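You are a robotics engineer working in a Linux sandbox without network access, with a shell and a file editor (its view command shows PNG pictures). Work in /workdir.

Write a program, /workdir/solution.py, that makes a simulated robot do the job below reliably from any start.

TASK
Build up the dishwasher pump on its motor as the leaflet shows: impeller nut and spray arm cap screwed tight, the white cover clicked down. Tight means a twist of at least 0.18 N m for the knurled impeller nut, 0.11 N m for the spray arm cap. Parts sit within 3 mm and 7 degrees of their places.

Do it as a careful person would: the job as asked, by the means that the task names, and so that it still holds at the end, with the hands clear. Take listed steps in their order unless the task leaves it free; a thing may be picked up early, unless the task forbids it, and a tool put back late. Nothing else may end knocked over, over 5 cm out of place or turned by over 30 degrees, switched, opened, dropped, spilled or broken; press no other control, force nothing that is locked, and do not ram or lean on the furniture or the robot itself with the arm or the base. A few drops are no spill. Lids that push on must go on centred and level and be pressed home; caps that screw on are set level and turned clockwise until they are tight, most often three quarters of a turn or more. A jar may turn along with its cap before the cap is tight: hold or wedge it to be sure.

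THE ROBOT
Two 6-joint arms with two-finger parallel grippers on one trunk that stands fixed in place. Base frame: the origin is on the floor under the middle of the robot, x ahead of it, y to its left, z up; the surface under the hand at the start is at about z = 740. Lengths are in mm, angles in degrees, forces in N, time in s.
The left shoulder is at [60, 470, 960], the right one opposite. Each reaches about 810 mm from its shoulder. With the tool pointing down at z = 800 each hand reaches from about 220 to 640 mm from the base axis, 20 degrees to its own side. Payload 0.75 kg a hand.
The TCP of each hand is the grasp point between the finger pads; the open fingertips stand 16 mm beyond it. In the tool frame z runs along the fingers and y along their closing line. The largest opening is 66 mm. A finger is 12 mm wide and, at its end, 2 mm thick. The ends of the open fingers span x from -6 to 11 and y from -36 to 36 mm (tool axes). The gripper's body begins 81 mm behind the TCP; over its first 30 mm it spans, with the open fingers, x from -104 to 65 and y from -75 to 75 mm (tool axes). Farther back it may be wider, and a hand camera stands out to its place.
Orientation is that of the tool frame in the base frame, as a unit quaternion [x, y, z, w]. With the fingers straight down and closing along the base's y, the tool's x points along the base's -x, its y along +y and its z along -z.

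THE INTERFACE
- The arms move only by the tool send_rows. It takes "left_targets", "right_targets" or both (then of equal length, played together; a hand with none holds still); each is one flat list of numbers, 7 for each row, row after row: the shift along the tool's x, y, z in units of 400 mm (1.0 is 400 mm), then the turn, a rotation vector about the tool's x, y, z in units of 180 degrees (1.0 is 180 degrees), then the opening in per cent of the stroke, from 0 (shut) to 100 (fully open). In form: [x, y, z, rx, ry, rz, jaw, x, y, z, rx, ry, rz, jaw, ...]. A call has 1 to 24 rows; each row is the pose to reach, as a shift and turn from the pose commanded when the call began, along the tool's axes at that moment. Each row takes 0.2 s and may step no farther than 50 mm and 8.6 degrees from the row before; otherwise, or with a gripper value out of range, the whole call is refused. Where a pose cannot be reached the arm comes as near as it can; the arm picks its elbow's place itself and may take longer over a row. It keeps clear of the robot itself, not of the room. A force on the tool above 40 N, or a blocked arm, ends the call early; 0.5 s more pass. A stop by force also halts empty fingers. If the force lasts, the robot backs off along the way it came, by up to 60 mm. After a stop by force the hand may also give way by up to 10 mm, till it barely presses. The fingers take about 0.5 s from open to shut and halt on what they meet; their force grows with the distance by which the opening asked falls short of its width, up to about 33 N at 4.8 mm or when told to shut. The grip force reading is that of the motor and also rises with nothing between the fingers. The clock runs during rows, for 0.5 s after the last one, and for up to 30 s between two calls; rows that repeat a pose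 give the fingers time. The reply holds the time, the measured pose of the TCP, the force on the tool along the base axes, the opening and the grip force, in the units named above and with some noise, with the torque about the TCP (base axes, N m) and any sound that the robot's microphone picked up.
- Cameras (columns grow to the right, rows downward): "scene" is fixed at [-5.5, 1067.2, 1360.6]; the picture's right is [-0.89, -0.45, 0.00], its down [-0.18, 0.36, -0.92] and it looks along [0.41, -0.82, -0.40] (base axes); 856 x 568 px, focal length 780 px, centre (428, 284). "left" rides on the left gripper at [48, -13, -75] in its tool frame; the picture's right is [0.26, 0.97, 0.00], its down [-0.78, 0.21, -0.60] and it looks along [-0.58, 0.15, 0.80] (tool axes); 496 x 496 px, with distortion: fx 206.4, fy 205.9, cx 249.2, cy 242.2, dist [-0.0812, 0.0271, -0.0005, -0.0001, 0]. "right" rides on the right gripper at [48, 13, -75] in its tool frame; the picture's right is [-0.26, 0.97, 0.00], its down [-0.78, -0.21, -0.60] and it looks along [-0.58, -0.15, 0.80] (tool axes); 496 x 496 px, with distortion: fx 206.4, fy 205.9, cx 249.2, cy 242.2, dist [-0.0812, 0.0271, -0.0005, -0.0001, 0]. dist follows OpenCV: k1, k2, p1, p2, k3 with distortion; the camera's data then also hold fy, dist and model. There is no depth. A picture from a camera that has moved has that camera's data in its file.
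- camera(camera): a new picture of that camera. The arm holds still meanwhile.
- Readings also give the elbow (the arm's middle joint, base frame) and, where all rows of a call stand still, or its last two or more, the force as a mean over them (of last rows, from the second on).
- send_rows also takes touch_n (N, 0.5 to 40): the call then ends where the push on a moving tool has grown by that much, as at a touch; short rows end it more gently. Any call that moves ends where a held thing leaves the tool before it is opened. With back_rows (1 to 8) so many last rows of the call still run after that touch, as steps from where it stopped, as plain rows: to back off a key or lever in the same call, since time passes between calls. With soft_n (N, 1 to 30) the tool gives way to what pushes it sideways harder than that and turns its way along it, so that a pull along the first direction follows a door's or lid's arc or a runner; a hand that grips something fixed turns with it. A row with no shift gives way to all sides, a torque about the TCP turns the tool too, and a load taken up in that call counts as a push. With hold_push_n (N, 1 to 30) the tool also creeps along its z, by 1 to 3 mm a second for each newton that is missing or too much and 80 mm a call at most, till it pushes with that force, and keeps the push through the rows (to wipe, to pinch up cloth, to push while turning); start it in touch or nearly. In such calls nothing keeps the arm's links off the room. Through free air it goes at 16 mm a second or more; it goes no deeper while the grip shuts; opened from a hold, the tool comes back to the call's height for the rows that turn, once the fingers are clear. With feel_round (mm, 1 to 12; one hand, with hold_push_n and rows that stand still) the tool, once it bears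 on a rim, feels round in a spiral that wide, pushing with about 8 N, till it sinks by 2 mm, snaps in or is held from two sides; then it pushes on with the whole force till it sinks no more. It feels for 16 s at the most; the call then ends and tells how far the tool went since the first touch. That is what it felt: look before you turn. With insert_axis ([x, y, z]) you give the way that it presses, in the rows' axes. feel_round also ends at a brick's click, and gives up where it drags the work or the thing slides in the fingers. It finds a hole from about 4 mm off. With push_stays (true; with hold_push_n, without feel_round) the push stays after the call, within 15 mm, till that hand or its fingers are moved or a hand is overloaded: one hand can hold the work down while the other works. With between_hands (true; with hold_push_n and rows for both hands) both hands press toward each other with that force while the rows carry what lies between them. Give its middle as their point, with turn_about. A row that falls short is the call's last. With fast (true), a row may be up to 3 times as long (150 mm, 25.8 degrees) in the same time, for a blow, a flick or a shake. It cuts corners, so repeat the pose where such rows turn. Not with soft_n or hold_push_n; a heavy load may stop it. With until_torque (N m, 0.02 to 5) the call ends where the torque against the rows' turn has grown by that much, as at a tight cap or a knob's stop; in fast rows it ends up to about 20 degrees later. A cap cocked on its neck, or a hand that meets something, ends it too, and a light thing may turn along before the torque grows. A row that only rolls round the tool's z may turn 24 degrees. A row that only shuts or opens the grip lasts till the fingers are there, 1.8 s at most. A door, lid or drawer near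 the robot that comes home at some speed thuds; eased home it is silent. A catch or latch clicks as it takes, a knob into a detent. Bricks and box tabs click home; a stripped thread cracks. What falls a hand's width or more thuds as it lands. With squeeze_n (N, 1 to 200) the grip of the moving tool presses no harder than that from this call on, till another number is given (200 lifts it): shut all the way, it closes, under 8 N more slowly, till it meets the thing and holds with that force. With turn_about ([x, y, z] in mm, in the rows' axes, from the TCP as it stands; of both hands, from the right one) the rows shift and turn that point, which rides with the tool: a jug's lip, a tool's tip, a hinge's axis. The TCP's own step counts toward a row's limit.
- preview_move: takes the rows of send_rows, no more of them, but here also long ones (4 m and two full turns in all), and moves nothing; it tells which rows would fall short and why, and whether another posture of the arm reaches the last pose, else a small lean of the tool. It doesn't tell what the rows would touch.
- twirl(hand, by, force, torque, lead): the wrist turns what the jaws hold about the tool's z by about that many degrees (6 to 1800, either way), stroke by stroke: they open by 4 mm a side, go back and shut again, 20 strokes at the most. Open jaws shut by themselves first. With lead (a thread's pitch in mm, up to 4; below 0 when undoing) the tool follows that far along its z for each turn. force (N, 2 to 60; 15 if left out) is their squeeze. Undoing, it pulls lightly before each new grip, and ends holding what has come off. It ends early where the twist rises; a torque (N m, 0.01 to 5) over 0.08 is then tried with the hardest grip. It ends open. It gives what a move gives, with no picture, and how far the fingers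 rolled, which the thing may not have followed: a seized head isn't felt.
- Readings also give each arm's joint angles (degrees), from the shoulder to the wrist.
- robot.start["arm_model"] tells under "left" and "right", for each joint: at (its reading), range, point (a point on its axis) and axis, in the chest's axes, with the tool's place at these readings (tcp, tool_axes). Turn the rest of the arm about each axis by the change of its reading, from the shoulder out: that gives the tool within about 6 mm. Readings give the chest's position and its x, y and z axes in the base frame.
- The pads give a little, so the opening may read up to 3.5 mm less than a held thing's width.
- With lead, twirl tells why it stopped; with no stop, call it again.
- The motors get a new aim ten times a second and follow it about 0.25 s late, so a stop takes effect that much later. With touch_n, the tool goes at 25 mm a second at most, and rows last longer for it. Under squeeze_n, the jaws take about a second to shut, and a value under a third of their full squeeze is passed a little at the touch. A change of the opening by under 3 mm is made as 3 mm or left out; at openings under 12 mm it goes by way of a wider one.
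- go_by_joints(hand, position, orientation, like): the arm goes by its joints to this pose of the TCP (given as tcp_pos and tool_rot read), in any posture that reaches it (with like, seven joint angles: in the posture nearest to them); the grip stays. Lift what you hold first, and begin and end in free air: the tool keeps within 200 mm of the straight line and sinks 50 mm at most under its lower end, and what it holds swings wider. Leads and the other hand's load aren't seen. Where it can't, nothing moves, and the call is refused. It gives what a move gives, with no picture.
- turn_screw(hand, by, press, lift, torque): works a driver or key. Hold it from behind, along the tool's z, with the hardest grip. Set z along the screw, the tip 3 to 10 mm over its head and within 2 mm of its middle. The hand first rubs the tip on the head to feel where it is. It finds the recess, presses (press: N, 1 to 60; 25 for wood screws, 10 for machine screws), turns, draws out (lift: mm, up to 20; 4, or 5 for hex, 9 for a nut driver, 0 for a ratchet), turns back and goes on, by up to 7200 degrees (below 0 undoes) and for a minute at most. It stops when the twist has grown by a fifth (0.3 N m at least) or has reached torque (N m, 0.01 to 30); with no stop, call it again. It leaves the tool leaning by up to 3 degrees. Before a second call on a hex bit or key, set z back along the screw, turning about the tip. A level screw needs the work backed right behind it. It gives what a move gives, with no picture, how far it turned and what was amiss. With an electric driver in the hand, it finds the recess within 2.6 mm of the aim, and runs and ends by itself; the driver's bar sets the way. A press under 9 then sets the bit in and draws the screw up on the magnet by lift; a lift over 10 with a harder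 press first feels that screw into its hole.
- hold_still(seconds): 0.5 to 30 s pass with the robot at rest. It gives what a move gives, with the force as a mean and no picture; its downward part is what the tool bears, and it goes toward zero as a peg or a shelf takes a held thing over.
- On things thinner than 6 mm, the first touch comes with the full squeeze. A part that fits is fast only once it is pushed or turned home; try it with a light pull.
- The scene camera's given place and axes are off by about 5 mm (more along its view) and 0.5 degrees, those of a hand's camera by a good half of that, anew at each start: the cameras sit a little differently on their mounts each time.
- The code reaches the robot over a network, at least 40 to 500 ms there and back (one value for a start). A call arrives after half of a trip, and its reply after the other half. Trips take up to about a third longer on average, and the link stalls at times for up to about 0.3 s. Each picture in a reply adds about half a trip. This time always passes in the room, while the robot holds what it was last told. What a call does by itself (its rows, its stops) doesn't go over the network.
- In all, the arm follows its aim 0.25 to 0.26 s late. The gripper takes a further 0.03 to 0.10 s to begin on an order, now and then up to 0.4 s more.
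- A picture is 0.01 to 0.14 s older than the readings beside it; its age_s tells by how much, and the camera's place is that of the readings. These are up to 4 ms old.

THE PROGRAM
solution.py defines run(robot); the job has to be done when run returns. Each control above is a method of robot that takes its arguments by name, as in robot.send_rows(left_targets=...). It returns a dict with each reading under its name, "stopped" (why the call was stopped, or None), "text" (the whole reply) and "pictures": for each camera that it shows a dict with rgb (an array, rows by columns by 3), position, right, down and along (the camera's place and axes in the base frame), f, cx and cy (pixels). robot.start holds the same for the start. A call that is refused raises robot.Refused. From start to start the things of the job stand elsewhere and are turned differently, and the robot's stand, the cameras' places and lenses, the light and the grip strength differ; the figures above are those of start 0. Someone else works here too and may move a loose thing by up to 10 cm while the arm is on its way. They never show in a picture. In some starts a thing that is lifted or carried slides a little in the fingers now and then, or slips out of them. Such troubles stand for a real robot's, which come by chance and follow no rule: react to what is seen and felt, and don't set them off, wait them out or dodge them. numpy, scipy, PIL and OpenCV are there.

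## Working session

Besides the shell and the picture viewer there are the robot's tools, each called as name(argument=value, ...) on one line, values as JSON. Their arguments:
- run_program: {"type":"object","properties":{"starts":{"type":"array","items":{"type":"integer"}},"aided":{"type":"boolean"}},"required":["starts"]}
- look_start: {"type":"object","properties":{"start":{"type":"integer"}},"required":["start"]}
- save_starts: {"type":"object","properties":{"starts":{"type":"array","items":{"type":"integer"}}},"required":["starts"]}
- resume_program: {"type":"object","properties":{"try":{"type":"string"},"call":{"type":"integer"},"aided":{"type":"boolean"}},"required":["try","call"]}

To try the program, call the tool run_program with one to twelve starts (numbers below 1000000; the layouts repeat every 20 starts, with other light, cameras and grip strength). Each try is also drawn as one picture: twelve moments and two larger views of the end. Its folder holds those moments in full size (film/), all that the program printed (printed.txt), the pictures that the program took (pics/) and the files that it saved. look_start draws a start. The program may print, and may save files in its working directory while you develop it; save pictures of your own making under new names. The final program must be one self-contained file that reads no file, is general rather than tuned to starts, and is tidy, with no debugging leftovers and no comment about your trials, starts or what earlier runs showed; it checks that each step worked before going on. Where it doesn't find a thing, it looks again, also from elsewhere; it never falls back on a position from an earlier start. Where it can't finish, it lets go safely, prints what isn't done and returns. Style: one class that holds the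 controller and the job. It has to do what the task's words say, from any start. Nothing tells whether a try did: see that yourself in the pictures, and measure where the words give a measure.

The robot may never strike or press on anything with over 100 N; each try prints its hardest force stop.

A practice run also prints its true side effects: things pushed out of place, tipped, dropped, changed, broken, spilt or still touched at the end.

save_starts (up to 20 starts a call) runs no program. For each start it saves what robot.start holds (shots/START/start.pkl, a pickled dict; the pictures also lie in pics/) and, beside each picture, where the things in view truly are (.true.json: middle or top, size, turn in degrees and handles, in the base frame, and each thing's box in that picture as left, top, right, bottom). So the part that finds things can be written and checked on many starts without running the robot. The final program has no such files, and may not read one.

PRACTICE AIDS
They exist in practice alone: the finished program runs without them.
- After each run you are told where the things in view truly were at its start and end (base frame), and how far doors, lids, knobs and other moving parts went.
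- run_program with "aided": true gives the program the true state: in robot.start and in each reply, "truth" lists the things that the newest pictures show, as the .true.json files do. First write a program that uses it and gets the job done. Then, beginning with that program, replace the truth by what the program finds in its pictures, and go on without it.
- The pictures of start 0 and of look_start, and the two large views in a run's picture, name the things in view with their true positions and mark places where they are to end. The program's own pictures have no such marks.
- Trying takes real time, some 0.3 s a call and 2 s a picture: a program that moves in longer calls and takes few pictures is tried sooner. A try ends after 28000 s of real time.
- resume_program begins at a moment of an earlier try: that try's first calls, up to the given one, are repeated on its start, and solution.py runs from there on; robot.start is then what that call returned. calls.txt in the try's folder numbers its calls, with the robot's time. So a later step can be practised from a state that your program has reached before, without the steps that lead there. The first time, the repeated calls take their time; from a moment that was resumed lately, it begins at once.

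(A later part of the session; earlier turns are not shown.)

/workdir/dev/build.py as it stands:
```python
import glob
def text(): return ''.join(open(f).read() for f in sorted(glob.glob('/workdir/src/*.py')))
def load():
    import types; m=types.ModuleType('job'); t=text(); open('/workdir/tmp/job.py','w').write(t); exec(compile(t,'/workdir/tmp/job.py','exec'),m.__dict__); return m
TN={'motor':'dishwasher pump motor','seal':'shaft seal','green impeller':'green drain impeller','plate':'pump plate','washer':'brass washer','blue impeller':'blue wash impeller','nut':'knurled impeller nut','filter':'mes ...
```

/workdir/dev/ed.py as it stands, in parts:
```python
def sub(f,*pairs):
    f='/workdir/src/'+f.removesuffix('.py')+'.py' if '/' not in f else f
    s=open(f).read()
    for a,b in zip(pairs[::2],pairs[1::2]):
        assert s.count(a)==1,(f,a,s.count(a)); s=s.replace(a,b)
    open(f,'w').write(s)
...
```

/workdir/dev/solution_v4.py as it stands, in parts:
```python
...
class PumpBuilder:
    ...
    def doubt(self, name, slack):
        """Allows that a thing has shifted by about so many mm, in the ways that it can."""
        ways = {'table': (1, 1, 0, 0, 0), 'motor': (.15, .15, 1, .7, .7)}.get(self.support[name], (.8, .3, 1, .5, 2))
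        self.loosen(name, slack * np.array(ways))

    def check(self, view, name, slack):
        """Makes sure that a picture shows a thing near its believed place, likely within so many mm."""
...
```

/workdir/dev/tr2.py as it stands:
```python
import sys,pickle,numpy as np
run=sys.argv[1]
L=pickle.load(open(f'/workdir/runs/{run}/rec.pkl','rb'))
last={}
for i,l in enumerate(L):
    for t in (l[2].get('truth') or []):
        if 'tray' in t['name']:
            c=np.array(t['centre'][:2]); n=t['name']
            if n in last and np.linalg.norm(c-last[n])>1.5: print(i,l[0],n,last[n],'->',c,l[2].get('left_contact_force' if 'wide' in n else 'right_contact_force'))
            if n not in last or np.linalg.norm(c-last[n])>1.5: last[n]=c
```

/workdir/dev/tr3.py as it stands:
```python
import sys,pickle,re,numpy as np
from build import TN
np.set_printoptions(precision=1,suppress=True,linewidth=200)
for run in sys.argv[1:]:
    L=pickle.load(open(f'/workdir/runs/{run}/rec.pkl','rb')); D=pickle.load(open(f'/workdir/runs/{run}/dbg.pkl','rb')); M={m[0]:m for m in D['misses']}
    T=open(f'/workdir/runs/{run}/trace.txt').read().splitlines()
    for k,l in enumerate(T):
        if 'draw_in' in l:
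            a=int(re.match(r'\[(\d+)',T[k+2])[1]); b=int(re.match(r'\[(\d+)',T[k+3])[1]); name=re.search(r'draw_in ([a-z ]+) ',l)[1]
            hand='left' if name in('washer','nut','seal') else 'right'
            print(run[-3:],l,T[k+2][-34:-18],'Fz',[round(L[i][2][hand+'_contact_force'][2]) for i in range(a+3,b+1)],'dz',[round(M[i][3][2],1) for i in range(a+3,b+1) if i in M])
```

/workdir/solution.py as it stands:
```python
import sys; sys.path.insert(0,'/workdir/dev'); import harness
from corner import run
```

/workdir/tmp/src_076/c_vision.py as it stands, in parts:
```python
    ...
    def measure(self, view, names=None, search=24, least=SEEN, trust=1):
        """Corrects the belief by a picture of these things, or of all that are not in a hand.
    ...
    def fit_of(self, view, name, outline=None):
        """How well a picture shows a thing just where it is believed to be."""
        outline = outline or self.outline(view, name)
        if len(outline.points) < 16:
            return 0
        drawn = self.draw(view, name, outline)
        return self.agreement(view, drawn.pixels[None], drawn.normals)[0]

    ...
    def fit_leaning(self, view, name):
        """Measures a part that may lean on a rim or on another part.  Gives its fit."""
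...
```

```bash
cd /workdir/dev; for r in 172 183 176 181; do python3 tr2.py 080_start$r; done;  python3 tr3.py 080_start172 080_start183 080_start176 080_start181 | sed 's/np.float64//g; s/[()]//g'; for r in 172 183 181; do echo == $r; awk '/DROP/{p=1} /RESULT/{print; p=0} p' ../runs/080_start$r/trace.txt | grep -vE "search|found|pick|rim|put_back|shut" | cut -c1-80 | head -48; done
```

```text
377 go_by_joints wide pump tray [482. 232.] -> [487. 237.] [-0.2, -4.7, 3.8]
379 go_by_joints wide pump tray [425. 322.] -> [427. 323.] [-1.0, -2.2, 4.5]
380 go_by_joints wide pump tray [427. 323.] -> [429. 324.] [-1.6, -2.8, 4.9]
146 send_rows wide pump tray [475. 322.] -> [475. 320.] [-1.9, 0.5, 0.8]
378 go_by_joints wide pump tray [525. 322.] -> [527. 323.] [-4.4, -0.7, 4.5]
379 go_by_joints wide pump tray [527. 323.] -> [529. 324.] [-5.4, 1.0, 5.4]
380 go_by_joints wide pump tray [529. 324.] -> [531. 325.] [-4.9, 1.3, 4.5]
== 172
[62] DROP washer [638.9 376.7 754. ]
[73]   212.3 430.6 4.0 t0.0 (207 431 2 t22) .74 m.00 g65.5 Fz-3
[73] draw_in washer
[77]   213.8 429.9 8.7 t17.3 (207 431 2 t22) .70 m.00 g65.5 Fz1
[82]   213.9 429.9 8.8 t18.9 (207 431 2 t22) .62 m.00 g42.3 Fz0
[95] close_on left head -88 lean 20
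[104]   171.7 431.6 4.0 t0.0 (201 430 4 t0) .00 m.20 g65.8 Fz1
[104] TROUBLE the washer is not where it was
[110]   208.4 429.1 4.0 t0.0 (201 430 4 t0) .67 m.00 g65.8 Fz-1
[110] draw_in washer
[114]   208.1 430.0 4.4 t0.3 (201 430 4 t0) .65 m.00 g65.8 Fz0
[119]   208.0 430.1 4.3 t0.6 (201 430 4 t0) .58 m.00 g43.4 Fz1
[130] close_on left head -88 lean 20
[139]   170.4 430.5 4.2 t0.1 (164 430 4 t0) .64 m.24 g66.1 Fz1
[144]   170.2 430.5 4.3 t0.4 (164 430 4 t0) .57 m.00 g43.8 Fz1
[151]   172.6 432.4 41.6 t0.6 (166 431 40 t1) .75 m.00 g20.6 Fz-1
[173] RESULT washer ok2
[206] DROP nut [344.4 374.1 754. ]
[217]   -84.6 424.7 4.0 t0.0 (-91 425 2 t19) .73 m.00 g65.5 Fz-1
[217] draw_in nut
[221]   -85.4 428.2 8.4 t17.9 (-91 425 2 t19) .68 m.00 g65.5 Fz0
[226]   -85.2 427.9 8.2 t18.0 (-91 425 2 t19) .66 m.00 g44.4 Fz2
[241] close_on left head -37 lean 20
[249]   -70.6 389.0 4.0 t0.0 (-91 425 2 t19) 0.07 m.00 g65.8 Fz2
[249] TROUBLE the nut is not where it was
[253]   -85.0 425.3 4.0 t0.0 (-91 425 2 t19) .74 m.00 g65.8 Fz-1
[253] draw_in nut
[256]   -81.8 422.6 4.3 t0.3 (-91 425 2 t19) .29 m.00 g65.8 Fz1
[256] TROUBLE the nut is not where it was
[260]   -85.0 424.4 4.0 t0.0 (-91 425 2 t19) .73 m.00 g65.8 Fz-2
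[260] draw_in nut
[264]   -85.7 427.9 8.1 t17.8 (-91 425 2 t19) .66 m.00 g65.8 Fz2
[269]   -85.7 427.9 8.2 t18.1 (-91 425 2 t19) .68 m.00 g45.1 Fz1
[284] close_on left head -37 lean 21
[292]   -70.9 388.6 4.0 t0.0 (-91 425 2 t19) 0.08 m.00 g66.1 Fz2
[292] TROUBLE the nut is not where it was
[296]   -85.2 425.6 4.0 t0.0 (-91 425 2 t19) .75 m.00 g66.1 Fz-1
[296] draw_in nut
[299]   -85.2 425.6 4.0 t0.0 (-91 425 2 t19) .15 m.00 g66.1 Fz1
[299] TROUBLE the nut is not where it was
[299] RESULT nut FAILED
[330] DROP seal [345.4  91.2 754. ]
[357]   -84.7 148.6 4.0 t0.0 (-87 147 4 t0) .66 m.00 g65.8 Fz0
[357] draw_in seal
[361]   -84.5 148.5 3.7 t0.7 (-87 147 4 t0) .68 m.54 g65.8 Fz2
[366]   -84.8 148.4 3.8 t0.6 (-87 147 4 t0) .70 m.56 g48.3 Fz1
[379] close_on left head -48 lean 20
[387]   -61.7 175.1 4.0 t0.5 (-64 174 4 t0) .74 m.54 g66.1 Fz1
== 183
[62] DROP washer [576.3 470.9 754. ]
[73]   98.8 416.9 4.0 t0.0 (102 416 2 t23) .79 m.00 g65.7 Fz-1
[73] draw_in washer
[77]   100.6 417.6 6.9 t17.3 (102 416 2 t23) .74 m.00 g65.7 Fz2
[82]   100.8 417.4 7.6 t20.0 (102 416 2 t23) .65 m.00 g43.4 Fz1
[93] close_on left head -90 lean 8
[105]   59.2 416.3 4.0 t0.0 (99 415 4 t0) .01 m.38 g66.0 Fz1
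[105] TROUBLE the washer is not where it was
[112]   96.4 415.6 4.0 t0.0 (99 415 4 t0) .70 m.00 g66.0 Fz-1
[112] draw_in washer
[116]   97.0 417.7 3.5 t0.3 (99 415 4 t0) .74 m.00 g66.0 Fz0
[121]   96.7 417.5 3.7 t0.4 (99 415 4 t0) .65 m.00 g42.0 Fz1
[132] close_on left head -90 lean 8
[141]   61.1 419.4 3.5 t0.3 (63 418 4 t0) .74 m.37 g65.7 Fz1
[146]   62.3 419.9 4.2 t0.8 (63 418 4 t0) .60 m.34 g42.4 Fz0
[153]   62.6 420.0 40.1 t0.5 (65 418 39 t0) .65 m.36 g20.6 Fz-3
[175] RESULT washer ok2
[204] DROP nut [573.6 184.9 754. ]
[215]   98.8 130.3 4.0 t0.0 (100 130 4 t19) .70 m.73 g66.0 Fz-2
[215] draw_in nut
[218]   99.3 131.2 8.9 t15.4 (100 130 4 t19) .69 m.00 g66.0 Fz1
[223]   99.9 131.5 8.8 t17.1 (100 130 4 t19) .70 m.00 g45.8 Fz1
[238] close_on left head -28 lean 8
[247]   71.1 158.9 4.0 t0.0 (98 131 4 t0) .02 m.00 g66.0 Fz1
[247] TROUBLE the nut is not where it was
[251]   97.2 132.2 4.0 t0.0 (98 131 4 t0) .74 m.71 g66.0 Fz-1
[251] draw_in nut
[255]   96.2 133.4 4.5 t0.4 (98 131 4 t0) .69 m.00 g66.0 Fz0
[260]   96.4 133.7 4.2 t0.6 (98 131 4 t0) .65 m.00 g45.1 Fz1
[271] close_on left head 14 lean 8
[281]   69.3 160.5 5.0 t0.4 (70 160 4 t0) .70 m.00 g66.0 Fz1
[286]   68.8 160.0 5.3 t0.6 (70 160 4 t0) .70 m.00 g45.1 Fz1
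[293]   68.9 160.3 40.2 t0.5 (70 160 39 t0) .61 m.00 g24.6 Fz-2
[314] RESULT nut ok2
[342] DROP seal [282.1 188.5 754. ]
[358]   -192.2 135.9 4.0 t0.0 (-191 137 4 t0) .51 m.61 g65.7 Fz-1
[358] draw_in seal
[362]   -191.8 135.5 3.8 t0.5 (-191 137 4 t0) .71 m.51 g65.7 Fz1
[367]   -191.9 135.5 3.9 t0.5 (-191 137 4 t0) .68 m.44 g47.9 Fz2
[382] close_on left head -45 lean 8
[390]   -167.0 159.0 3.5 t0.1 (-164 162 4 t0) .74 m.51 g65.8 Fz1
[395]   -167.3 158.9 3.8 t0.5 (-164 162 4 t0) .66 m.48 g48.8 Fz2
[403]   -165.3 158.0 39.1 t0.3 (-163 161 39 t1) .61 m.50 g25.8 Fz-3
[423] RESULT seal ok1
[453] DROP nut [575.4 470.1 754. ]
[464]   104.0 419.5 4.0 t0.0 (105 417 3 t21) .80 m.00 g65.5 Fz-1
[464] draw_in nut
[468]   105.2 419.1 8.9 t15.5 (105 417 3 t21) .64 m.00 g65.5 Fz1
== 181
[62] DROP washer [378.8 464.  754. ]
[73]   -215.5 398.1 4.0 t0.0 (-216 397 4 t0) .67 m.00 g65.7 Fz-0
[73] draw_in washer
[77]   -215.0 397.8 4.0 t0.2 (-216 397 4 t0) .66 m.28 g65.7 Fz1
[82]   -215.0 397.7 4.0 t0.5 (-216 397 4 t0) .67 m.25 g42.0 Fz1
[94] close_on left head -29 lean 28
[102]   -188.4 379.0 4.6 t0.1 (-189 378 4 t0) .74 m.00 g65.7 Fz1
[107]   -188.4 379.2 4.8 t0.2 (-189 378 4 t0) .66 m.00 g41.7 Fz1
[116] TROUBLE the fingers did not close on the washer
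[128]   -177.9 375.4 4.0 t0.0 (-179 374 4 t0) .73 m.00 g66.0 Fz-1
[128] close_on left head -41 lean 28
[132]   -178.2 375.3 4.5 t0.3 (-179 374 4 t0) .72 m.34 g66.0 Fz2
[137]   -178.3 375.6 4.7 t0.6 (-179 374 4 t0) .67 m.00 g42.0 Fz2
[148]   -179.0 375.0 41.0 t1.9 (-178 372 39 t1) .56 m.00 g20.4 Fz-3
[170] RESULT washer ok2
[199] DROP nut [380.2 461.4 754. ]
[210]   -214.2 396.2 4.0 t0.0 (-215 395 4 t0) .69 m.00 g65.7 Fz-1
[210] draw_in nut
[214]   -216.2 397.5 7.1 t3.9 (-215 395 4 t0) .57 m.27 g65.7 Fz1
[219]   -215.3 397.0 5.6 t1.9 (-215 395 4 t0) .64 m.24 g45.9 Fz1
[231] close_on left head -36 lean 28
[239]   -186.2 368.4 4.0 t0.0 (-215 395 4 t0) 0.03 m.35 g66.0 Fz2
[239] TROUBLE the nut is not where it was
[244]   -213.9 397.4 4.0 t0.0 (-215 395 4 t0) .71 m.00 g66.0 Fz-1
[244] draw_in nut
[248]   -213.4 397.7 4.8 t0.1 (-215 395 4 t0) .61 m.30 g66.0 Fz1
[253]   -213.4 397.7 4.4 t0.3 (-215 395 4 t0) .64 m.22 g45.0 Fz2
[265] close_on left head -30 lean 29
[273]   -187.0 375.8 4.5 t0.3 (-189 374 4 t0) .68 m.00 g66.0 Fz2
[278]   -187.3 376.0 4.6 t0.4 (-189 374 4 t0) .64 m.00 g45.9 Fz1
[290]   -186.2 378.0 40.8 t2.5 (-187 375 39 t2) .56 m.00 g24.6 Fz-4
[312] RESULT nut ok2
[342] DROP seal [382.2 178.8 754. ]
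[361]   -214.8 115.0 4.1 t0.0 (-215 114 4 t0) .49 m.54 g66.0 Fz-1
[361] draw_in seal
[365]   -215.2 115.2 3.8 t0.3 (-215 114 4 t0) .61 m.49 g66.0 Fz1
[370]   -214.8 114.7 3.7 t0.7 (-215 114 4 t0) .60 m.42 g48.0 Fz1
[382] close_on left head -56 lean 28
[390]   -181.5 126.6 3.1 t0.4 (-181 127 4 t0) .77 m.41 g66.0 Fz1
[395]   -181.2 126.7 2.9 t0.6 (-181 127 4 t0) .72 m.40 g48.0 Fz1
[406]   -180.9 126.6 39.1 t2.3 (-181 126 39 t1) .65 m.46 g26.4 Fz-2
[426] RESULT seal ok1
[460] DROP nut [675.  460.6 754. ]
[471]   81.2 400.6 4.0 t0.0 (81 396 4 t0) .70 m.00 g65.7 Fz-2
[471] draw_in nut
[475]   80.8 399.0 3.9 t0.3 (81 396 4 t0) .67 m.00 g65.7 Fz1
[480]   80.8 398.6 3.4 t0.5 (81 396 4 t0) .66 m.00 g45.6 Fz1
[491] close_on left head -90 lean 28Traceback (most recent call last):
  File "/workdir/dev/tr3.py", line 9, in <module>
    a=int(re.match(r'\[(\d+)',T[k+2])[1]); b=int(re.match(r'\[(\d+)',T[k+3])[1]); name=re.search(r'draw_in ([a-z ]+) ',l)[1]
                                                                                       ~~~~~~~~~~~~~~~~~~~~~~~~~~~~~~~~~~^^^
TypeError: 'NoneType' object is not subscriptable
```

```bash
cd /workdir/dev; PYTHONPATH=. python3 - <<'E'
from ed import sub,fn
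sub('e_job','''        self.check(view, name, 4)
        if self.fit_of(view, name) < .6:
            self.fit_leaning(view, name)
''','''        self.doubt(name, 4)
        if self.measure(view).get(name, 0) < .6:
            self.fit_leaning(view, name)
''',"if attempt and loose and name in FLAT","if attempt % 3 and loose and name in FLAT",
'''        """Takes up a part; one that lies close by the motor is drawn out at a slant."""
''','''        """Takes up a part; one that lies close by the motor is drawn out at a slant.

        One that lies in a tray's corner is slid free first, in two of three attempts.
        """
''')
E
./mk.sh final; cd ..; diff dev/solution_v4.py solution.py; awk 'length>120' solution.py | wc -l; sed -n '/def measure/,/def fit_of/p' src/c_vision.py; python3 -m pyflakes solution.py 2>&1 | head; cp solution.py dev/solution_v5.py; rm -rf tmp/src_081; cp -r src tmp/src_081
```

```text
1584 solution.py
102a103
> FLAT = ('seal', 'washer', 'nut', 'lower ring', 'upper ring')    # too low to be gripped above a tray's rim
137c138
< ATTEMPTS = 7                    # for each part
---
> ATTEMPTS = 9                    # for each part
1099a1101,1136
>     def cornered(self, name, room):
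>         """Whether a part lies in a tray's corner, with less than this room to both rims."""
>         beyond = [np.abs((self.foot(name)[:2] - middle) @ axes) - TRAY_SPAN for middle, axes in self.trays.values()]
>         return any(-radius_of(name) - room < both.min() and both.max() < 0 for both in beyond)
> 
>     def draw_in(self, name):
>         """Slides a part out of a tray's corner by the shut fingertips in its hole, not pressing on the tray."""
>         hand, corner = PARTS[name].hand, self.foot(name)
>         lean = max(25, least_lean(hand, corner + 60 * UP))
>         heading = self.roomy_heading(name, corner, bearing(hand, corner), lean)
> 
>         def pose(above):
>             foot, axes = self.pose(name)
>             hole = foot + axes[:, 2] * top_of(name)
>             return self.grip_pose(hole + turn([0, 0, heading]) @ [1.5, 0, 0], above, heading, lean)
> 
>         def room(foot):
>             return min(self.clearance(name, foot, heading, lean), -self.beyond_rim(foot) - radius_of(name))
> 
>         self.travel(hand, *pose(45))
>         view = self.picture(hand)
>         self.doubt(name, 4)
>         if self.measure(view).get(name, 0) < .6:
>             self.fit_leaning(view, name)
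>         self.set_jaws(hand, PARTS[name].width + 20)
>         self.move(hand, *pose(8), step=25)
>         self.check(self.picture(hand), name, 1)
>         self.set_jaws(hand, 0)
>         self.settle(hand, *pose(3))
>         self.move(hand, *pose(-4.5), touching=True)
>         way = max(circle(40, 0, 16), key=lambda way: room(corner + way))
>         place, axes = self.tool(hand)
>         self.move(hand, place + way - .7 * UP, axes, step=9, touching=True)
>         self.move(hand, place + way + 12 * UP, axes, step=7, touching=True)
>         self.lay(name, corner + way, 10)
> 
1101c1138,1141
<         """Takes up a part; one that lies close by the motor is drawn out at a slant."""
---
>         """Takes up a part; one that lies close by the motor is drawn out at a slant.
> 
>         One that lies in a tray's corner is slid free first, in two of three attempts.
>         """
1109,1110c1149,1152
<         heading, lean = self.plan_grip(name, attempt)
<         foot, loose = self.foot(name), self.support[name] == 'table'
---
>         loose = self.support[name] == 'table'
>         if attempt % 3 and loose and name in FLAT and self.cornered(name, 14 + 2 * attempt):
>             self.draw_in(name)
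>         foot, (heading, lean) = self.foot(name), self.plan_grip(name, attempt)
1
    def measure(self, view, names=None, search=24, least=SEEN, trust=1):
        """Corrects the belief by a picture of these things, or of all that are not in a hand.

        Gives the fit of each one that should be in view.
        """
        arm = self.arms[view.hand]
        if arm.last_view is not view:
            moved = 99 if arm.last_view is None else np.abs(view.joints - arm.last_view.joints).max()
            keep = .9 * np.exp(-moved / 25)
            play = self.slot[view.hand][11:]
            self.state[play] *= keep
            self.cov[play, :] *= keep
            self.cov[:, play] *= keep
            self.cov[play, play] += (1 - keep ** 2) * ARM_SPREAD[11:] ** 2
            arm.last_view = view
        fits, used = {}, {}
        for name in names or [name for name in self.support if self.support[name] not in HANDS]:
            if np.linalg.norm(self.foot(name) - self.lens(view)[0]) > 480:
                continue
            outline = self.outline(view, name)
            if len(outline.points) < (16 if outline.share > .25 else 40):
                continue
            drawn = self.draw(view, name, outline)
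            outline.slope = self.sensitivity(view, name)
            change, fits[name] = self.match(view, drawn, outline.slope @ self.cov @ outline.slope.T, search)
            if fits[name] > least:
                outline.miss = drawn.slope @ change
                used[name] = outline
        start, cov, prior = self.state, self.cov, np.linalg.inv(self.cov)
        info = prior
        for window in (None, 3, 2, 1.5, 1.5) if used else ():
            info, pull = prior.copy(), prior @ (start - self.state)
            for name, outline in used.items():
                drawn = self.draw(view, name, outline)
                if window:
                    miss, weight = self.find_edges(view, drawn, window)
                else:
                    miss, weight = outline.miss, np.full(len(outline.miss), .5)
                weight = trust * weight / len(weight) / OUTLINE_ERROR ** 2
                # Blur makes a thing look a little larger or smaller; that swelling is solved away.
                slope = np.c_[drawn.slope, np.ones(len(miss)), miss]
                sums = slope.T @ (slope * weight[:, None])
                sums -= np.outer(sums[6], sums[6]) / (sums[6, 6] + 1 / .25 ** 2)
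                info += outline.slope.T @ sums[:6, :6] @ outline.slope
                pull += outline.slope.T @ sums[:6, 7]
            self.state = self.state + np.linalg.solve(info, pull)
        self.cov = np.linalg.inv(info)
        joint = {name: self.fit_of(view, name, outline) for name, outline in used.items()}
        if len(used) > 1 and any(joint[name] < fits[name] - .2 for name in used):
            # The matches disagree, so each thing is sought where the clearer ones put it.
            self.state, self.cov = start, cov
            for name in sorted(used, key=lambda name: -(fits[name] - SEEN) * np.sqrt(len(used[name].points))):
                joint.update(self.measure(view, [name], search, least, trust))
        return {**fits, **joint}

    def fit_of(self, view, name, outline=None):
python3.13: No module named pyflakes
```

```bash
cd /workdir; awk 'length>120 {print FILENAME": "FNR": "length": "$0}' src/*.py; grep -n -i -E "trial|debug|start [0-9]|earlier run|truth|open\(" solution.py | head
```

```text
(no output)
```

```bash
cd /workdir; awk 'length>120 {print FNR": "$0}' solution.py; printf '\n\n' >> src/d_motion.py; dev/mk.sh final; grep -n -B2 -A1 -E "^    # -{20,}" solution.py | cut -c1-110; awk 'length>120' solution.py | wc -l; tail -c 60 solution.py | cat -A | tail -3; cp solution.py dev/solution_v5.py; rm -rf tmp/src_081; cp -r src tmp/src_081
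```

```text
1028:             raise Trouble(f'the {name} is nowhere to be seen', name)    # ------------------------------------------------------------------ gripping
1586 solution.py
286-            self.arms[hand].gains = self.colour_gains(self.view_of(hand, picture))
287-
288:    # ------------------------------------------------------------------ kinematics
289-
--
340-        return place + axes @ error[14:17], axes @ turn(error[11:14])
341-
342:    # ------------------------------------------------------------------ belief
343-
--
392-        self.forget(name, [0, 0, height, 0, 0], [.5, .5, .5, .3, .3])
393-
394:    # ------------------------------------------------------------------ pictures
395-
--
515-            view.clear = self.clear_of_fingers(view)
516-
517:    # ------------------------------------------------------------------ measuring
518-
--
676-        return fit
677-
678:    # ------------------------------------------------------------------ finding
679-
--
814-        self.blade = max(bearing(views[0].hand, hub) + np.arange(-90, 90, .5), key=fit)
815-
816:    # ------------------------------------------------------------------ moving
817-
--
932-            self.station(other, *PARK)
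933-
934:    # ------------------------------------------------------------------ looking
935-
--
1028-            raise Trouble(f'the {name} is nowhere to be seen', name)
1029-
1030:    # ------------------------------------------------------------------ gripping
1031-
--
1235-        self.let_go(hand)
1236-
1237:    # ------------------------------------------------------------------ the motor
1238-
--
1291-        raise Trouble('the motor does not come along', 'motor')
1292-
1293:    # ------------------------------------------------------------------ fitting
1294-
--
1514-            self.screw(name)
1515-
1516:    # ------------------------------------------------------------------ the job
1517-
0
$
def run(robot):$
    PumpBuilder(robot).run()$
```

run_program(starts=[194,195,196,197,198,199,200,201,202,203,204,205])

```text
start 194: the program ran to its end; ended at 1298 s after 1023 calls; force stops 0; side effects: none; picture: runs/081_start194/film.png
truly, at the start (base frame, mm): dishwasher pump motor middle [544.0, 40.0, 801.0], turned 69.0 degrees; shaft seal middle [371.0, 220.0, 748.0], turned -89.0 degrees; green drain impeller middle [380.0, 300.0, 758.0], turned -89.0 degrees; pump plate middle [394.0, 410.0, 750.0], turned -89.0 degrees; brass washer middle [441.0, 221.0, 748.0], turned -89.0 degrees; blue wash impeller middle [526.0, 252.0, 754.0], turned -89.0 degrees; mesh filter middle [550.0, 371.0, 766.0], turned 93.0 degrees; red bearing ring middle [420.0, -149.0, 748.0], turned -88.0 degrees; red bearing ring middle [426.0, -262.0, 748.0], turned 119.0 degrees; spray arm middle [442.0, -361.0, 753.0], turned 169.0 degrees; knurled impeller nut middle [606.0, 253.0, 750.0], turned -89.0 degrees; pump cover middle [531.0, -185.0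, 795.0], turned -88.0 degrees; spray arm cap middle [341.0, -191.0, 757.0], turned -88.0 degrees; spray arm tray middle [453.0, -248.0, 746.0], turned -88.0 degrees; wide pump tray middle [485.0, 336.0, 746.0], turned -89.0 degrees
truly, at the end (base frame, mm): dishwasher pump motor middle [348.0, 19.0, 801.0], turned 87.0 degrees; mesh filter middle [348.0, 19.0, 809.0], turned 47.0 degrees; red bearing ring middle [349.0, 18.0, 902.0], turned -72.0 degrees; red bearing ring middle [348.0, 19.0, 876.0], turned 149.0 degrees; spray arm middle [348.0, 18.0, 889.0], turned -165.0 degrees; pump cover middle [348.0, 19.0, 865.0], turned -64.0 degrees; spray arm cap middle [348.0, 19.0, 920.0], turned -88.0 degrees; wide pump tray middle [485.0, 336.0, 746.0], turned -89.0 degrees; spray arm tray middle [453.0, -248.0, 746.0], turned -88.0 degrees; ginger tin middle [435.0, -685.0, 778.0], turned -95.0 degrees; nutmeg tin middle [515.0, -685.0, 778.0], turned -84.0 degrees
cover: the cover sits askew in the fingers
The pump is built up.

start 195: the program ran to its end; ended at 1118 s after 1017 calls; force stops 0; side effects: none; picture: runs/081_start195/film.png
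truly, at the start (base frame, mm): dishwasher pump motor middle [496.0, 43.0, 801.0], turned -87.0 degrees; shaft seal middle [298.0, 192.0, 748.0], turned -91.0 degrees; green drain impeller middle [310.0, 288.0, 758.0], turned 21.0 degrees; pump plate middle [334.0, 408.0, 750.0], turned -118.0 degrees; brass washer middle [368.0, 192.0, 748.0], turned -91.0 degrees; blue wash impeller middle [453.0, 221.0, 754.0], turned -91.0 degrees; mesh filter middle [484.0, 371.0, 766.0], turned -91.0 degrees; red bearing ring middle [366.0, -128.0, 748.0], turned -88.0 degrees; red bearing ring middle [327.0, -237.0, 748.0], turned -120.0 degrees; spray arm middle [404.0, -311.0, 753.0], turned 2.0 degrees; knurled impeller nut middle [533.0, 220.0, 750.0], turned -91.0 degrees; pump cover middle [478.0, -163.0, 795.0], turned -88.0 degrees; spray arm cap middle [288.0, -171.0, 757.0], turned -88.0 degrees; spray arm tray middle [400.0, -226.0, 746.0], turned -88.0 degrees; wide pump tray middle [414.0, 306.0, 746.0], turned -91.0 degrees; pump leaflet middle [705.0, 93.0, 873.0], turned -90.0 degrees
truly, at the end (base frame, mm): dishwasher pump motor middle [344.0, 17.0, 801.0], turned -50.0 degrees; pump plate middle [344.0, 18.0, 816.0], turned 173.0 degrees; mesh filter middle [344.0, 17.0, 809.0], turned -125.0 degrees; red bearing ring middle [344.0, 17.0, 902.0], turned 62.0 degrees; spray arm middle [344.0, 18.0, 889.0], turned -40.0 degrees; pump cover middle [344.0, 17.0, 865.0], turned -118.0 degrees; spray arm cap middle [344.0, 17.0, 920.0], turned -144.0 degrees; wide pump tray middle [414.0, 306.0, 746.0], turned -91.0 degrees; spray arm tray middle [400.0, -226.0, 746.0], turned -88.0 degrees; ginger tin middle [385.0, -685.0, 778.0], turned -95.0 degrees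; nutmeg tin middle [465.0, -685.0, 778.0], turned -84.0 degrees; moving label middle [605.0, -665.0, 815.0], turned -90.0 degrees; swivel spout middle [650.0, 605.0, 792.0], turned -90.0 degrees
filter: the filter is not where it was
cap: the cover came loose
The pump is built up.

start 196: the program ran to its end; ended at 823 s after 857 calls; force stops 0; side effects: none; picture: runs/081_start196/film.png
truly, at the start (base frame, mm): dishwasher pump motor middle [459.0, 42.0, 801.0], turned 72.0 degrees; shaft seal middle [360.0, 207.0, 748.0], turned -90.0 degrees; green drain impeller middle [416.0, 283.0, 758.0], turned 28.0 degrees; pump plate middle [368.0, 400.0, 750.0], turned -180.0 degrees; brass washer middle [430.0, 207.0, 748.0], turned -90.0 degrees; blue wash impeller middle [515.0, 237.0, 754.0], turned -90.0 degrees; mesh filter middle [545.0, 387.0, 766.0], turned -90.0 degrees; red bearing ring middle [442.0, -129.0, 748.0], turned -91.0 degrees; red bearing ring middle [414.0, -249.0, 748.0], turned -75.0 degrees; spray arm middle [469.0, -315.0, 753.0], turned -1.0 degrees; knurled impeller nut middle [595.0, 237.0, 750.0], turned -90.0 degrees; pump cover middle [551.0, -171.0, 795.0], turned -91.0 degrees; spray arm cap middle [361.0, -168.0, 757.0], turned -91.0 degrees; spray arm tray middle [470.0, -230.0, 746.0], turned -91.0 degrees; wide pump tray middle [475.0, 322.0, 746.0], turned -90.0 degrees
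truly, at the end (base frame, mm): dishwasher pump motor middle [348.0, 17.0, 801.0], turned 103.0 degrees; mesh filter middle [347.0, 17.0, 809.0], turned -139.0 degrees; red bearing ring middle [348.0, 17.0, 902.0], turned -72.0 degrees; red bearing ring middle [348.0, 17.0, 876.0], turned -47.0 degrees; spray arm middle [348.0, 17.0, 889.0], turned 15.0 degrees; pump cover middle [348.0, 17.0, 865.0], turned -63.0 degrees; spray arm cap middle [348.0, 17.0, 920.0], turned -91.0 degrees; wide pump tray middle [475.0, 322.0, 746.0], turned -90.0 degrees; spray arm tray middle [470.0, -230.0, 746.0], turned -91.0 degrees; ginger tin middle [435.0, -685.0, 778.0], turned -95.0 degrees; nutmeg tin middle [515.0, -685.0, 778.0], turned -84.0 degrees
upper ring: stopped (right hand): the held thing left the tool; the commanded pose is now the measured one
The pump is built up.

start 197: the program ran to its end; ended at 1191 s after 968 calls; force stops 0; side effects: none; picture: runs/081_start197/film.png
truly, at the start (base frame, mm): dishwasher pump motor middle [473.0, 7.0, 801.0], turned -93.0 degrees; shaft seal middle [317.0, 149.0, 748.0], turned -89.0 degrees; green drain impeller middle [355.0, 219.0, 758.0], turned -44.0 degrees; pump plate middle [367.0, 376.0, 750.0], turned 88.0 degrees; brass washer middle [387.0, 150.0, 748.0], turned -89.0 degrees; blue wash impeller middle [471.0, 182.0, 754.0], turned -89.0 degrees; mesh filter middle [498.0, 333.0, 766.0], turned -89.0 degrees; red bearing ring middle [374.0, -181.0, 748.0], turned -86.0 degrees; red bearing ring middle [399.0, -246.0, 748.0], turned 34.0 degrees; spray arm middle [429.0, -386.0, 753.0], turned 169.0 degrees; knurled impeller nut middle [551.0, 184.0, 750.0], turned -89.0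 degrees; pump cover middle [486.0, -213.0, 795.0], turned -86.0 degrees; spray arm cap middle [297.0, -226.0, 757.0], turned -86.0 degrees; wide pump tray middle [429.0, 266.0, 746.0], turned -89.0 degrees; spray arm tray middle [411.0, -279.0, 746.0], turned -86.0 degrees; pump leaflet middle [713.0, -18.0, 873.0], turned -89.0 degrees
truly, at the end (base frame, mm): dishwasher pump motor middle [345.0, -13.0, 801.0], turned -55.0 degrees; pump plate middle [344.0, -12.0, 816.0], turned 44.0 degrees; blue wash impeller middle [345.0, -13.0, 842.0], turned -113.0 degrees; mesh filter middle [345.0, -12.0, 809.0], turned -129.0 degrees; red bearing ring middle [345.0, -13.0, 876.0], turned -129.0 degrees; red bearing ring middle [344.0, -13.0, 902.0], turned 2.0 degrees; spray arm middle [345.0, -13.0, 889.0], turned 139.0 degrees; knurled impeller nut middle [345.0, -13.0, 858.0], turned -149.0 degrees; pump cover middle [345.0, -13.0, 865.0], turned -117.0 degrees; spray arm cap middle [345.0, -13.0, 920.0], turned -146.0 degrees; spray arm tray middle [411.0, -279.0, 746.0], turned -86.0 degrees; wide pump tray middle [429.0, 267.0, 746.0], turned -89.0 degrees; ginger tin middle [385.0, -735.0, 778.0], turned -95.0 degrees; nutmeg tin middle [465.0, -735.0, 778.0], turned -84.0 degrees; swivel spout middle [650.0, 555.0, 792.0], turned -90.0 degrees; nylon bearing ring middle [555.0, 655.0, 744.0], turned -90.0 degrees
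cap: the cover came loose
The pump is built up.

start 198: the program ran to its end; ended at 898 s after 660 calls; force stops 0; side effects: none; picture: runs/081_start198/film.png
truly, at the start (base frame, mm): dishwasher pump motor middle [433.0, -90.0, 801.0], turned 77.0 degrees; shaft seal middle [360.0, 57.0, 748.0], turned -90.0 degrees; green drain impeller middle [397.0, 126.0, 758.0], turned -40.0 degrees; pump plate middle [382.0, 268.0, 750.0], turned 141.0 degrees; brass washer middle [430.0, 57.0, 748.0], turned -90.0 degrees; blue wash impeller middle [515.0, 87.0, 754.0], turned -90.0 degrees; mesh filter middle [570.0, 260.0, 766.0], turned -73.0 degrees; red bearing ring middle [429.0, -273.0, 748.0], turned -91.0 degrees; red bearing ring middle [419.0, -560.0, 744.0], turned 52.0 degrees; spray arm middle [453.0, -410.0, 753.0], turned -176.0 degrees; knurled impeller nut middle [595.0, 87.0, 750.0], turned -90.0 degrees; pump cover middle [538.0, -314.0, 795.0], turned -91.0 degrees; spray arm cap middle [348.0, -311.0, 757.0], turned -91.0 degrees; wide pump tray middle [475.0, 172.0, 746.0], turned -90.0 degrees; spray arm tray middle [457.0, -373.0, 746.0], turned -91.0 degrees
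truly, at the end (base frame, mm): dishwasher pump motor middle [331.0, -60.0, 801.0], turned 26.0 degrees; green drain impeller middle [331.0, -60.0, 809.0], turned -56.0 degrees; pump plate middle [331.0, -59.0, 816.0], turned 106.0 degrees; brass washer middle [332.0, -60.0, 828.0], turned -105.0 degrees; blue wash impeller middle [428.0, -69.0, 750.0], turned 100.0 degrees; mesh filter middle [570.0, 260.0, 766.0], turned -73.0 degrees; red bearing ring middle [429.0, -273.0, 748.0], turned -91.0 degrees; red bearing ring middle [419.0, -560.0, 744.0], turned 52.0 degrees; spray arm middle [453.0, -410.0, 753.0], turned -176.0 degrees; knurled impeller nut middle [595.0, 87.0, 750.0], turned -90.0 degrees; pump cover middle [538.0, -314.0, 795.0], turned -91.0 degrees; spray arm cap middle [348.0, -311.0, 757.0], turned -91.0 degrees; spray arm tray middle [457.0, -373.0, 746.0], turned -91.0 degrees; wide pump tray middle [475.0, 172.0, 746.0], turned -90.0 degrees; nylon bearing ring middle [605.0, 555.0, 744.0], turned -90.0 degrees
seal: the motor is not where it was
blue impeller: stopped (left hand): the held thing left the tool; the commanded pose is now the measured one
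blue impeller: the blue impeller is nowhere to be seen
blue impeller: the blue impeller is nowhere to be seen
blue impeller: the blue impeller is nowhere to be seen
blue impeller: the blue impeller is nowhere to be seen
blue impeller: the blue impeller is nowhere to be seen
blue impeller: the blue impeller is nowhere to be seen
blue impeller: the blue impeller is nowhere to be seen
blue impeller: the blue impeller is nowhere to be seen
Giving up: the blue impeller could not be fitted
Not done: blue impeller, nut, filter, cover, lower ring, spray arm, upper ring, cap

start 199: the program ran to its end; ended at 1032 s after 910 calls; force stops 0; side effects: none; picture: runs/081_start199/film.png
truly, at the start (base frame, mm): dishwasher pump motor middle [450.0, 45.0, 801.0], turned 89.0 degrees; shaft seal middle [360.0, 207.0, 748.0], turned -90.0 degrees; green drain impeller middle [345.0, 282.0, 758.0], turned -5.0 degrees; pump plate middle [364.0, 397.0, 750.0], turned 135.0 degrees; brass washer middle [430.0, 207.0, 748.0], turned -90.0 degrees; blue wash impeller middle [515.0, 237.0, 754.0], turned -90.0 degrees; mesh filter middle [529.0, 402.0, 766.0], turned 87.0 degrees; red bearing ring middle [440.0, -125.0, 748.0], turned -88.0 degrees; red bearing ring middle [348.0, -228.0, 748.0], turned -103.0 degrees; spray arm middle [476.0, -309.0, 753.0], turned 2.0 degrees; knurled impeller nut middle [595.0, 237.0, 750.0], turned -90.0 degrees; pump cover middle [551.0, -161.0, 795.0], turned -88.0 degrees; spray arm cap middle [361.0, -168.0, 757.0], turned -88.0 degrees; spray arm tray middle [473.0, -224.0, 746.0], turned -88.0 degrees; wide pump tray middle [475.0, 322.0, 746.0], turned -90.0 degrees
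truly, at the end (base frame, mm): dishwasher pump motor middle [346.0, 16.0, 801.0], turned 113.0 degrees; pump plate middle [347.0, 17.0, 816.0], turned 89.0 degrees; mesh filter middle [346.0, 17.0, 809.0], turned 40.0 degrees; red bearing ring middle [346.0, 16.0, 902.0], turned -72.0 degrees; spray arm middle [347.0, 16.0, 889.0], turned 16.0 degrees; pump cover middle [346.0, 16.0, 865.0], turned -61.0 degrees; spray arm cap middle [346.0, 16.0, 920.0], turned -62.0 degrees; wide pump tray middle [475.0, 322.0, 746.0], turned -90.0 degrees; spray arm tray middle [473.0, -224.0, 746.0], turned -88.0 degrees; ginger tin middle [435.0, -685.0, 778.0], turned -95.0 degrees; nutmeg tin middle [515.0, -685.0, 778.0], turned -84.0 degrees
cap: the cap is not where it was
The pump is built up.

start 200: the program ran to its end; ended at 1204 s after 956 calls; force stops 0; side effects: none; picture: runs/081_start200/film.png
truly, at the start (base frame, mm): dishwasher pump motor middle [613.0, -53.0, 801.0], turned 12.0 degrees; shaft seal middle [410.0, 107.0, 748.0], turned -90.0 degrees; green drain impeller middle [420.0, 187.0, 758.0], turned -90.0 degrees; pump plate middle [435.0, 297.0, 750.0], turned -90.0 degrees; brass washer middle [480.0, 107.0, 748.0], turned -90.0 degrees; blue wash impeller middle [565.0, 137.0, 754.0], turned -90.0 degrees; mesh filter middle [609.0, 304.0, 766.0], turned -16.0 degrees; red bearing ring middle [498.0, -249.0, 748.0], turned -89.0 degrees; red bearing ring middle [464.0, -352.0, 748.0], turned 59.0 degrees; spray arm middle [532.0, -434.0, 753.0], turned 1.0 degrees; knurled impeller nut middle [645.0, 137.0, 750.0], turned -90.0 degrees; pump cover middle [609.0, -287.0, 795.0], turned -89.0 degrees; spray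 arm cap middle [419.0, -291.0, 757.0], turned -89.0 degrees; wide pump tray middle [525.0, 222.0, 746.0], turned -90.0 degrees; spray arm tray middle [530.0, -349.0, 746.0], turned -89.0 degrees
truly, at the end (base frame, mm): dishwasher pump motor middle [395.0, -55.0, 801.0], turned 3.0 degrees; pump plate middle [395.0, -56.0, 816.0], turned -128.0 degrees; blue wash impeller middle [395.0, -55.0, 842.0], turned -115.0 degrees; mesh filter middle [394.0, -55.0, 809.0], turned -53.0 degrees; red bearing ring middle [395.0, -56.0, 902.0], turned -64.0 degrees; red bearing ring middle [395.0, -56.0, 876.0], turned 95.0 degrees; spray arm middle [395.0, -55.0, 889.0], turned 15.0 degrees; knurled impeller nut middle [395.0, -55.0, 858.0], turned -149.0 degrees; pump cover middle [395.0, -55.0, 865.0], turned -56.0 degrees; spray arm cap middle [395.0, -55.0, 920.0], turned -79.0 degrees; spray arm tray middle [530.0, -349.0, 746.0], turned -89.0 degrees; wide pump tray middle [525.0, 222.0, 746.0], turned -90.0 degrees
The pump is built up.

start 201: the program ran to its end; ended at 924 s after 907 calls; force stops 0; side effects: none; picture: runs/081_start201/film.png
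truly, at the start (base frame, mm): dishwasher pump motor middle [593.0, 70.0, 801.0], turned -84.0 degrees; shaft seal middle [410.0, 207.0, 748.0], turned -90.0 degrees; green drain impeller middle [420.0, 287.0, 758.0], turned -90.0 degrees; pump plate middle [447.0, 389.0, 750.0], turned -70.0 degrees; brass washer middle [480.0, 207.0, 748.0], turned -90.0 degrees; blue wash impeller middle [565.0, 237.0, 754.0], turned -90.0 degrees; mesh filter middle [595.0, 387.0, 766.0], turned -90.0 degrees; red bearing ring middle [503.0, -133.0, 748.0], turned -97.0 degrees; red bearing ring middle [409.0, -240.0, 748.0], turned 59.0 degrees; spray arm middle [511.0, -321.0, 753.0], turned -7.0 degrees; knurled impeller nut middle [645.0, 237.0, 750.0], turned -90.0 degrees; pump cover middle [607.0, -186.0, 795.0], turned -97.0 degrees; spray arm cap middle [419.0, -164.0, 757.0], turned -97.0 degrees; spray arm tray middle [521.0, -236.0, 746.0], turned -97.0 degrees; wide pump tray middle [525.0, 322.0, 746.0], turned -90.0 degrees
truly, at the end (base frame, mm): dishwasher pump motor middle [390.0, 46.0, 801.0], turned -66.0 degrees; mesh filter middle [390.0, 46.0, 809.0], turned -135.0 degrees; red bearing ring middle [390.0, 46.0, 902.0], turned 83.0 degrees; spray arm middle [390.0, 46.0, 889.0], turned 15.0 degrees; pump cover middle [390.0, 46.0, 865.0], turned -67.0 degrees; spray arm cap middle [390.0, 46.0, 920.0], turned -99.0 degrees; wide pump tray middle [525.0, 322.0, 746.0], turned -90.0 degrees; spray arm tray middle [521.0, -236.0, 746.0], turned -97.0 degrees; ginger tin middle [485.0, -685.0, 778.0], turned -95.0 degrees; nutmeg tin middle [565.0, -685.0, 778.0], turned -84.0 degrees
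The pump is built up.

start 202: the program ran to its end; ended at 1275 s after 1123 calls; force stops 0; side effects: none; picture: runs/081_start202/film.png
truly, at the start (base frame, mm): dishwasher pump motor middle [407.0, -7.0, 801.0], turned 171.0 degrees; shaft seal middle [282.0, 160.0, 748.0], turned -96.0 degrees; green drain impeller middle [295.0, 248.0, 758.0], turned -60.0 degrees; pump plate middle [304.0, 367.0, 750.0], turned -155.0 degrees; brass washer middle [352.0, 153.0, 748.0], turned -96.0 degrees; blue wash impeller middle [439.0, 175.0, 754.0], turned -96.0 degrees; mesh filter middle [484.0, 322.0, 766.0], turned -96.0 degrees; red bearing ring middle [381.0, -192.0, 748.0], turned -87.0 degrees; red bearing ring middle [414.0, -306.0, 748.0], turned 17.0 degrees; spray arm middle [422.0, -375.0, 753.0], turned 3.0 degrees; knurled impeller nut middle [519.0, 167.0, 750.0], turned -96.0 degrees; pump cover middle [493.0, -225.0, 795.0], turned -87.0 degrees; spray arm cap middle [304.0, -236.0, 757.0], turned -87.0 degrees; spray arm tray middle [417.0, -290.0, 746.0], turned -87.0 degrees; wide pump tray middle [408.0, 264.0, 746.0], turned -96.0 degrees; pump leaflet middle [706.0, 44.0, 873.0], turned -90.0 degrees
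truly, at the end (base frame, mm): dishwasher pump motor middle [344.0, -16.0, 801.0], turned 151.0 degrees; pump plate middle [344.0, -16.0, 816.0], turned 165.0 degrees; blue wash impeller middle [345.0, -16.0, 842.0], turned -112.0 degrees; mesh filter middle [344.0, -17.0, 809.0], turned -134.0 degrees; red bearing ring middle [344.0, -16.0, 876.0], turned -70.0 degrees; red bearing ring middle [345.0, -16.0, 902.0], turned 50.0 degrees; spray arm middle [344.0, -16.0, 889.0], turned 15.0 degrees; knurled impeller nut middle [344.0, -16.0, 858.0], turned -148.0 degrees; pump cover middle [344.0, -16.0, 865.0], turned -56.0 degrees; spray arm cap middle [344.0, -16.0, 920.0], turned -88.0 degrees; spray arm tray middle [417.0, -290.0, 746.0], turned -87.0 degrees; wide pump tray middle [408.0, 264.0, 746.0], turned -96.0 degrees; ginger tin middle [385.0, -735.0, 778.0], turned -95.0 degrees; nutmeg tin middle [465.0, -735.0, 778.0], turned -84.0 degrees; swivel spout middle [650.0, 555.0, 792.0], turned -90.0 degrees; nylon bearing ring middle [555.0, 655.0, 744.0], turned -90.0 degrees
plate: stopped (left hand): the held thing left the tool; the commanded pose is now the measured one
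The pump is built up.

start 203: the program ran to its end; ended at 873 s after 894 calls; force stops 0; side effects: none; picture: runs/081_start203/film.png
truly, at the start (base frame, mm): dishwasher pump motor middle [474.0, 49.0, 801.0], turned 25.0 degrees; shaft seal middle [310.0, 207.0, 748.0], turned -90.0 degrees; green drain impeller middle [308.0, 295.0, 758.0], turned -109.0 degrees; pump plate middle [340.0, 411.0, 750.0], turned 39.0 degrees; brass washer middle [380.0, 207.0, 748.0], turned -90.0 degrees; blue wash impeller middle [465.0, 237.0, 754.0], turned -90.0 degrees; mesh filter middle [495.0, 387.0, 766.0], turned -90.0 degrees; red bearing ring middle [395.0, -127.0, 748.0], turned -90.0 degrees; red bearing ring middle [421.0, -409.0, 744.0], turned 161.0 degrees; spray arm middle [425.0, -312.0, 753.0], turned 0.0 degrees; knurled impeller nut middle [545.0, 237.0, 750.0], turned -90.0 degrees; pump cover middle [505.0, -167.0, 795.0], turned -90.0 degrees; spray arm cap middle [315.0, -167.0, 757.0], turned -90.0 degrees; spray arm tray middle [425.0, -227.0, 746.0], turned -90.0 degrees; wide pump tray middle [425.0, 322.0, 746.0], turned -90.0 degrees; pump leaflet middle [720.0, 48.0, 873.0], turned -90.0 degrees
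truly, at the end (base frame, mm): dishwasher pump motor middle [331.0, 16.0, 801.0], turned 66.0 degrees; pump plate middle [331.0, 16.0, 816.0], turned -8.0 degrees; mesh filter middle [331.0, 16.0, 809.0], turned -139.0 degrees; red bearing ring middle [332.0, 16.0, 902.0], turned 137.0 degrees; spray arm middle [332.0, 16.0, 889.0], turned 15.0 degrees; pump cover middle [331.0, 16.0, 865.0], turned -64.0 degrees; spray arm cap middle [331.0, 16.0, 920.0], turned -93.0 degrees; wide pump tray middle [425.0, 322.0, 746.0], turned -90.0 degrees; spray arm tray middle [425.0, -227.0, 746.0], turned -90.0 degrees; ginger tin middle [385.0, -685.0, 778.0], turned -95.0 degrees; nutmeg tin middle [465.0, -685.0, 778.0], turned -84.0 degrees; moving label middle [605.0, -665.0, 815.0], turned -90.0 degrees; swivel spout middle [650.0, 605.0, 792.0], turned -90.0 degrees
The pump is built up.

start 204: the program ran to its end; ended at 1093 s after 934 calls; force stops 0; side effects: none; picture: runs/081_start204/film.png
truly, at the start (base frame, mm): dishwasher pump motor middle [585.0, 112.0, 801.0], turned -6.0 degrees; shaft seal middle [416.0, 272.0, 748.0], turned -90.0 degrees; green drain impeller middle [427.0, 352.0, 758.0], turned -90.0 degrees; pump plate middle [455.0, 493.0, 750.0], turned 69.0 degrees; brass washer middle [486.0, 272.0, 748.0], turned -90.0 degrees; blue wash impeller middle [571.0, 301.0, 754.0], turned -90.0 degrees; mesh filter middle [629.0, 460.0, 766.0], turned 161.0 degrees; red bearing ring middle [493.0, -86.0, 748.0], turned -88.0 degrees; red bearing ring middle [495.0, -161.0, 748.0], turned -88.0 degrees; spray arm middle [528.0, -270.0, 753.0], turned 2.0 degrees; knurled impeller nut middle [651.0, 301.0, 750.0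], turned -90.0 degrees; pump cover middle [604.0, -123.0, 795.0], turned -88.0 degrees; spray arm cap middle [414.0, -128.0, 757.0], turned -88.0 degrees; spray arm tray middle [526.0, -185.0, 746.0], turned -88.0 degrees; wide pump tray middle [532.0, 386.0, 746.0], turned -90.0 degrees
truly, at the end (base frame, mm): dishwasher pump motor middle [395.0, 52.0, 801.0], turned 28.0 degrees; pump plate middle [395.0, 53.0, 816.0], turned 15.0 degrees; mesh filter middle [395.0, 52.0, 809.0], turned 107.0 degrees; red bearing ring middle [395.0, 53.0, 902.0], turned -75.0 degrees; spray arm middle [395.0, 53.0, 889.0], turned 15.0 degrees; pump cover middle [395.0, 52.0, 865.0], turned -64.0 degrees; spray arm cap middle [395.0, 52.0, 920.0], turned -91.0 degrees; wide pump tray middle [532.0, 386.0, 746.0], turned -90.0 degrees; ginger tin middle [485.0, -635.0, 778.0], turned -95.0 degrees; nutmeg tin middle [565.0, -635.0, 778.0], turned -84.0 degrees; spray arm tray middle [526.0, -185.0, 746.0], turned -88.0 degrees
spray arm: stopped (right hand): the held thing left the tool; the commanded pose is now the measured one
The pump is built up.

start 205: the program ran to its end; ended at 1095 s after 933 calls; force stops 0; side effects: none; picture: runs/081_start205/film.png
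truly, at the start (base frame, mm): dishwasher pump motor middle [461.0, -49.0, 801.0], turned 144.0 degrees; shaft seal middle [365.0, 116.0, 748.0], turned -90.0 degrees; green drain impeller middle [375.0, 196.0, 758.0], turned -90.0 degrees; pump plate middle [387.0, 334.0, 750.0], turned -164.0 degrees; brass washer middle [435.0, 116.0, 748.0], turned -90.0 degrees; blue wash impeller middle [520.0, 146.0, 754.0], turned -90.0 degrees; mesh filter middle [566.0, 304.0, 766.0], turned -58.0 degrees; red bearing ring middle [431.0, -248.0, 748.0], turned -91.0 degrees; red bearing ring middle [415.0, -373.0, 748.0], turned 89.0 degrees; spray arm middle [458.0, -433.0, 753.0], turned -1.0 degrees; knurled impeller nut middle [600.0, 147.0, 750.0], turned -90.0 degrees; pump cover middle [540.0, -289.0, 795.0], turned -91.0 degrees; spray arm cap middle [350.0, -287.0, 757.0], turned -91.0 degrees; spray arm tray middle [459.0, -349.0, 746.0], turned -91.0 degrees; wide pump tray middle [480.0, 231.0, 746.0], turned -90.0 degrees; pump leaflet middle [764.0, -34.0, 873.0], turned -91.0 degrees
truly, at the end (base frame, mm): dishwasher pump motor middle [340.0, -16.0, 801.0], turned 119.0 degrees; pump plate middle [340.0, -16.0, 816.0], turned 163.0 degrees; blue wash impeller middle [340.0, -16.0, 842.0], turned -116.0 degrees; mesh filter middle [340.0, -16.0, 809.0], turned -99.0 degrees; red bearing ring middle [340.0, -16.0, 902.0], turned -65.0 degrees; red bearing ring middle [339.0, -16.0, 876.0], turned 105.0 degrees; spray arm middle [340.0, -16.0, 889.0], turned 15.0 degrees; knurled impeller nut middle [340.0, -16.0, 858.0], turned -148.0 degrees; pump cover middle [340.0, -16.0, 865.0], turned -53.0 degrees; spray arm cap middle [340.0, -16.0, 920.0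], turned -79.0 degrees; spray arm tray middle [459.0, -349.0, 746.0], turned -91.0 degrees; wide pump tray middle [480.0, 231.0, 746.0], turned -90.0 degrees; nylon bearing ring middle [605.0, 605.0, 744.0], turned -90.0 degrees; ginger tin middle [435.0, -785.0, 778.0], turned -95.0 degrees
plate: the plate is not where it was
The pump is built up.
```

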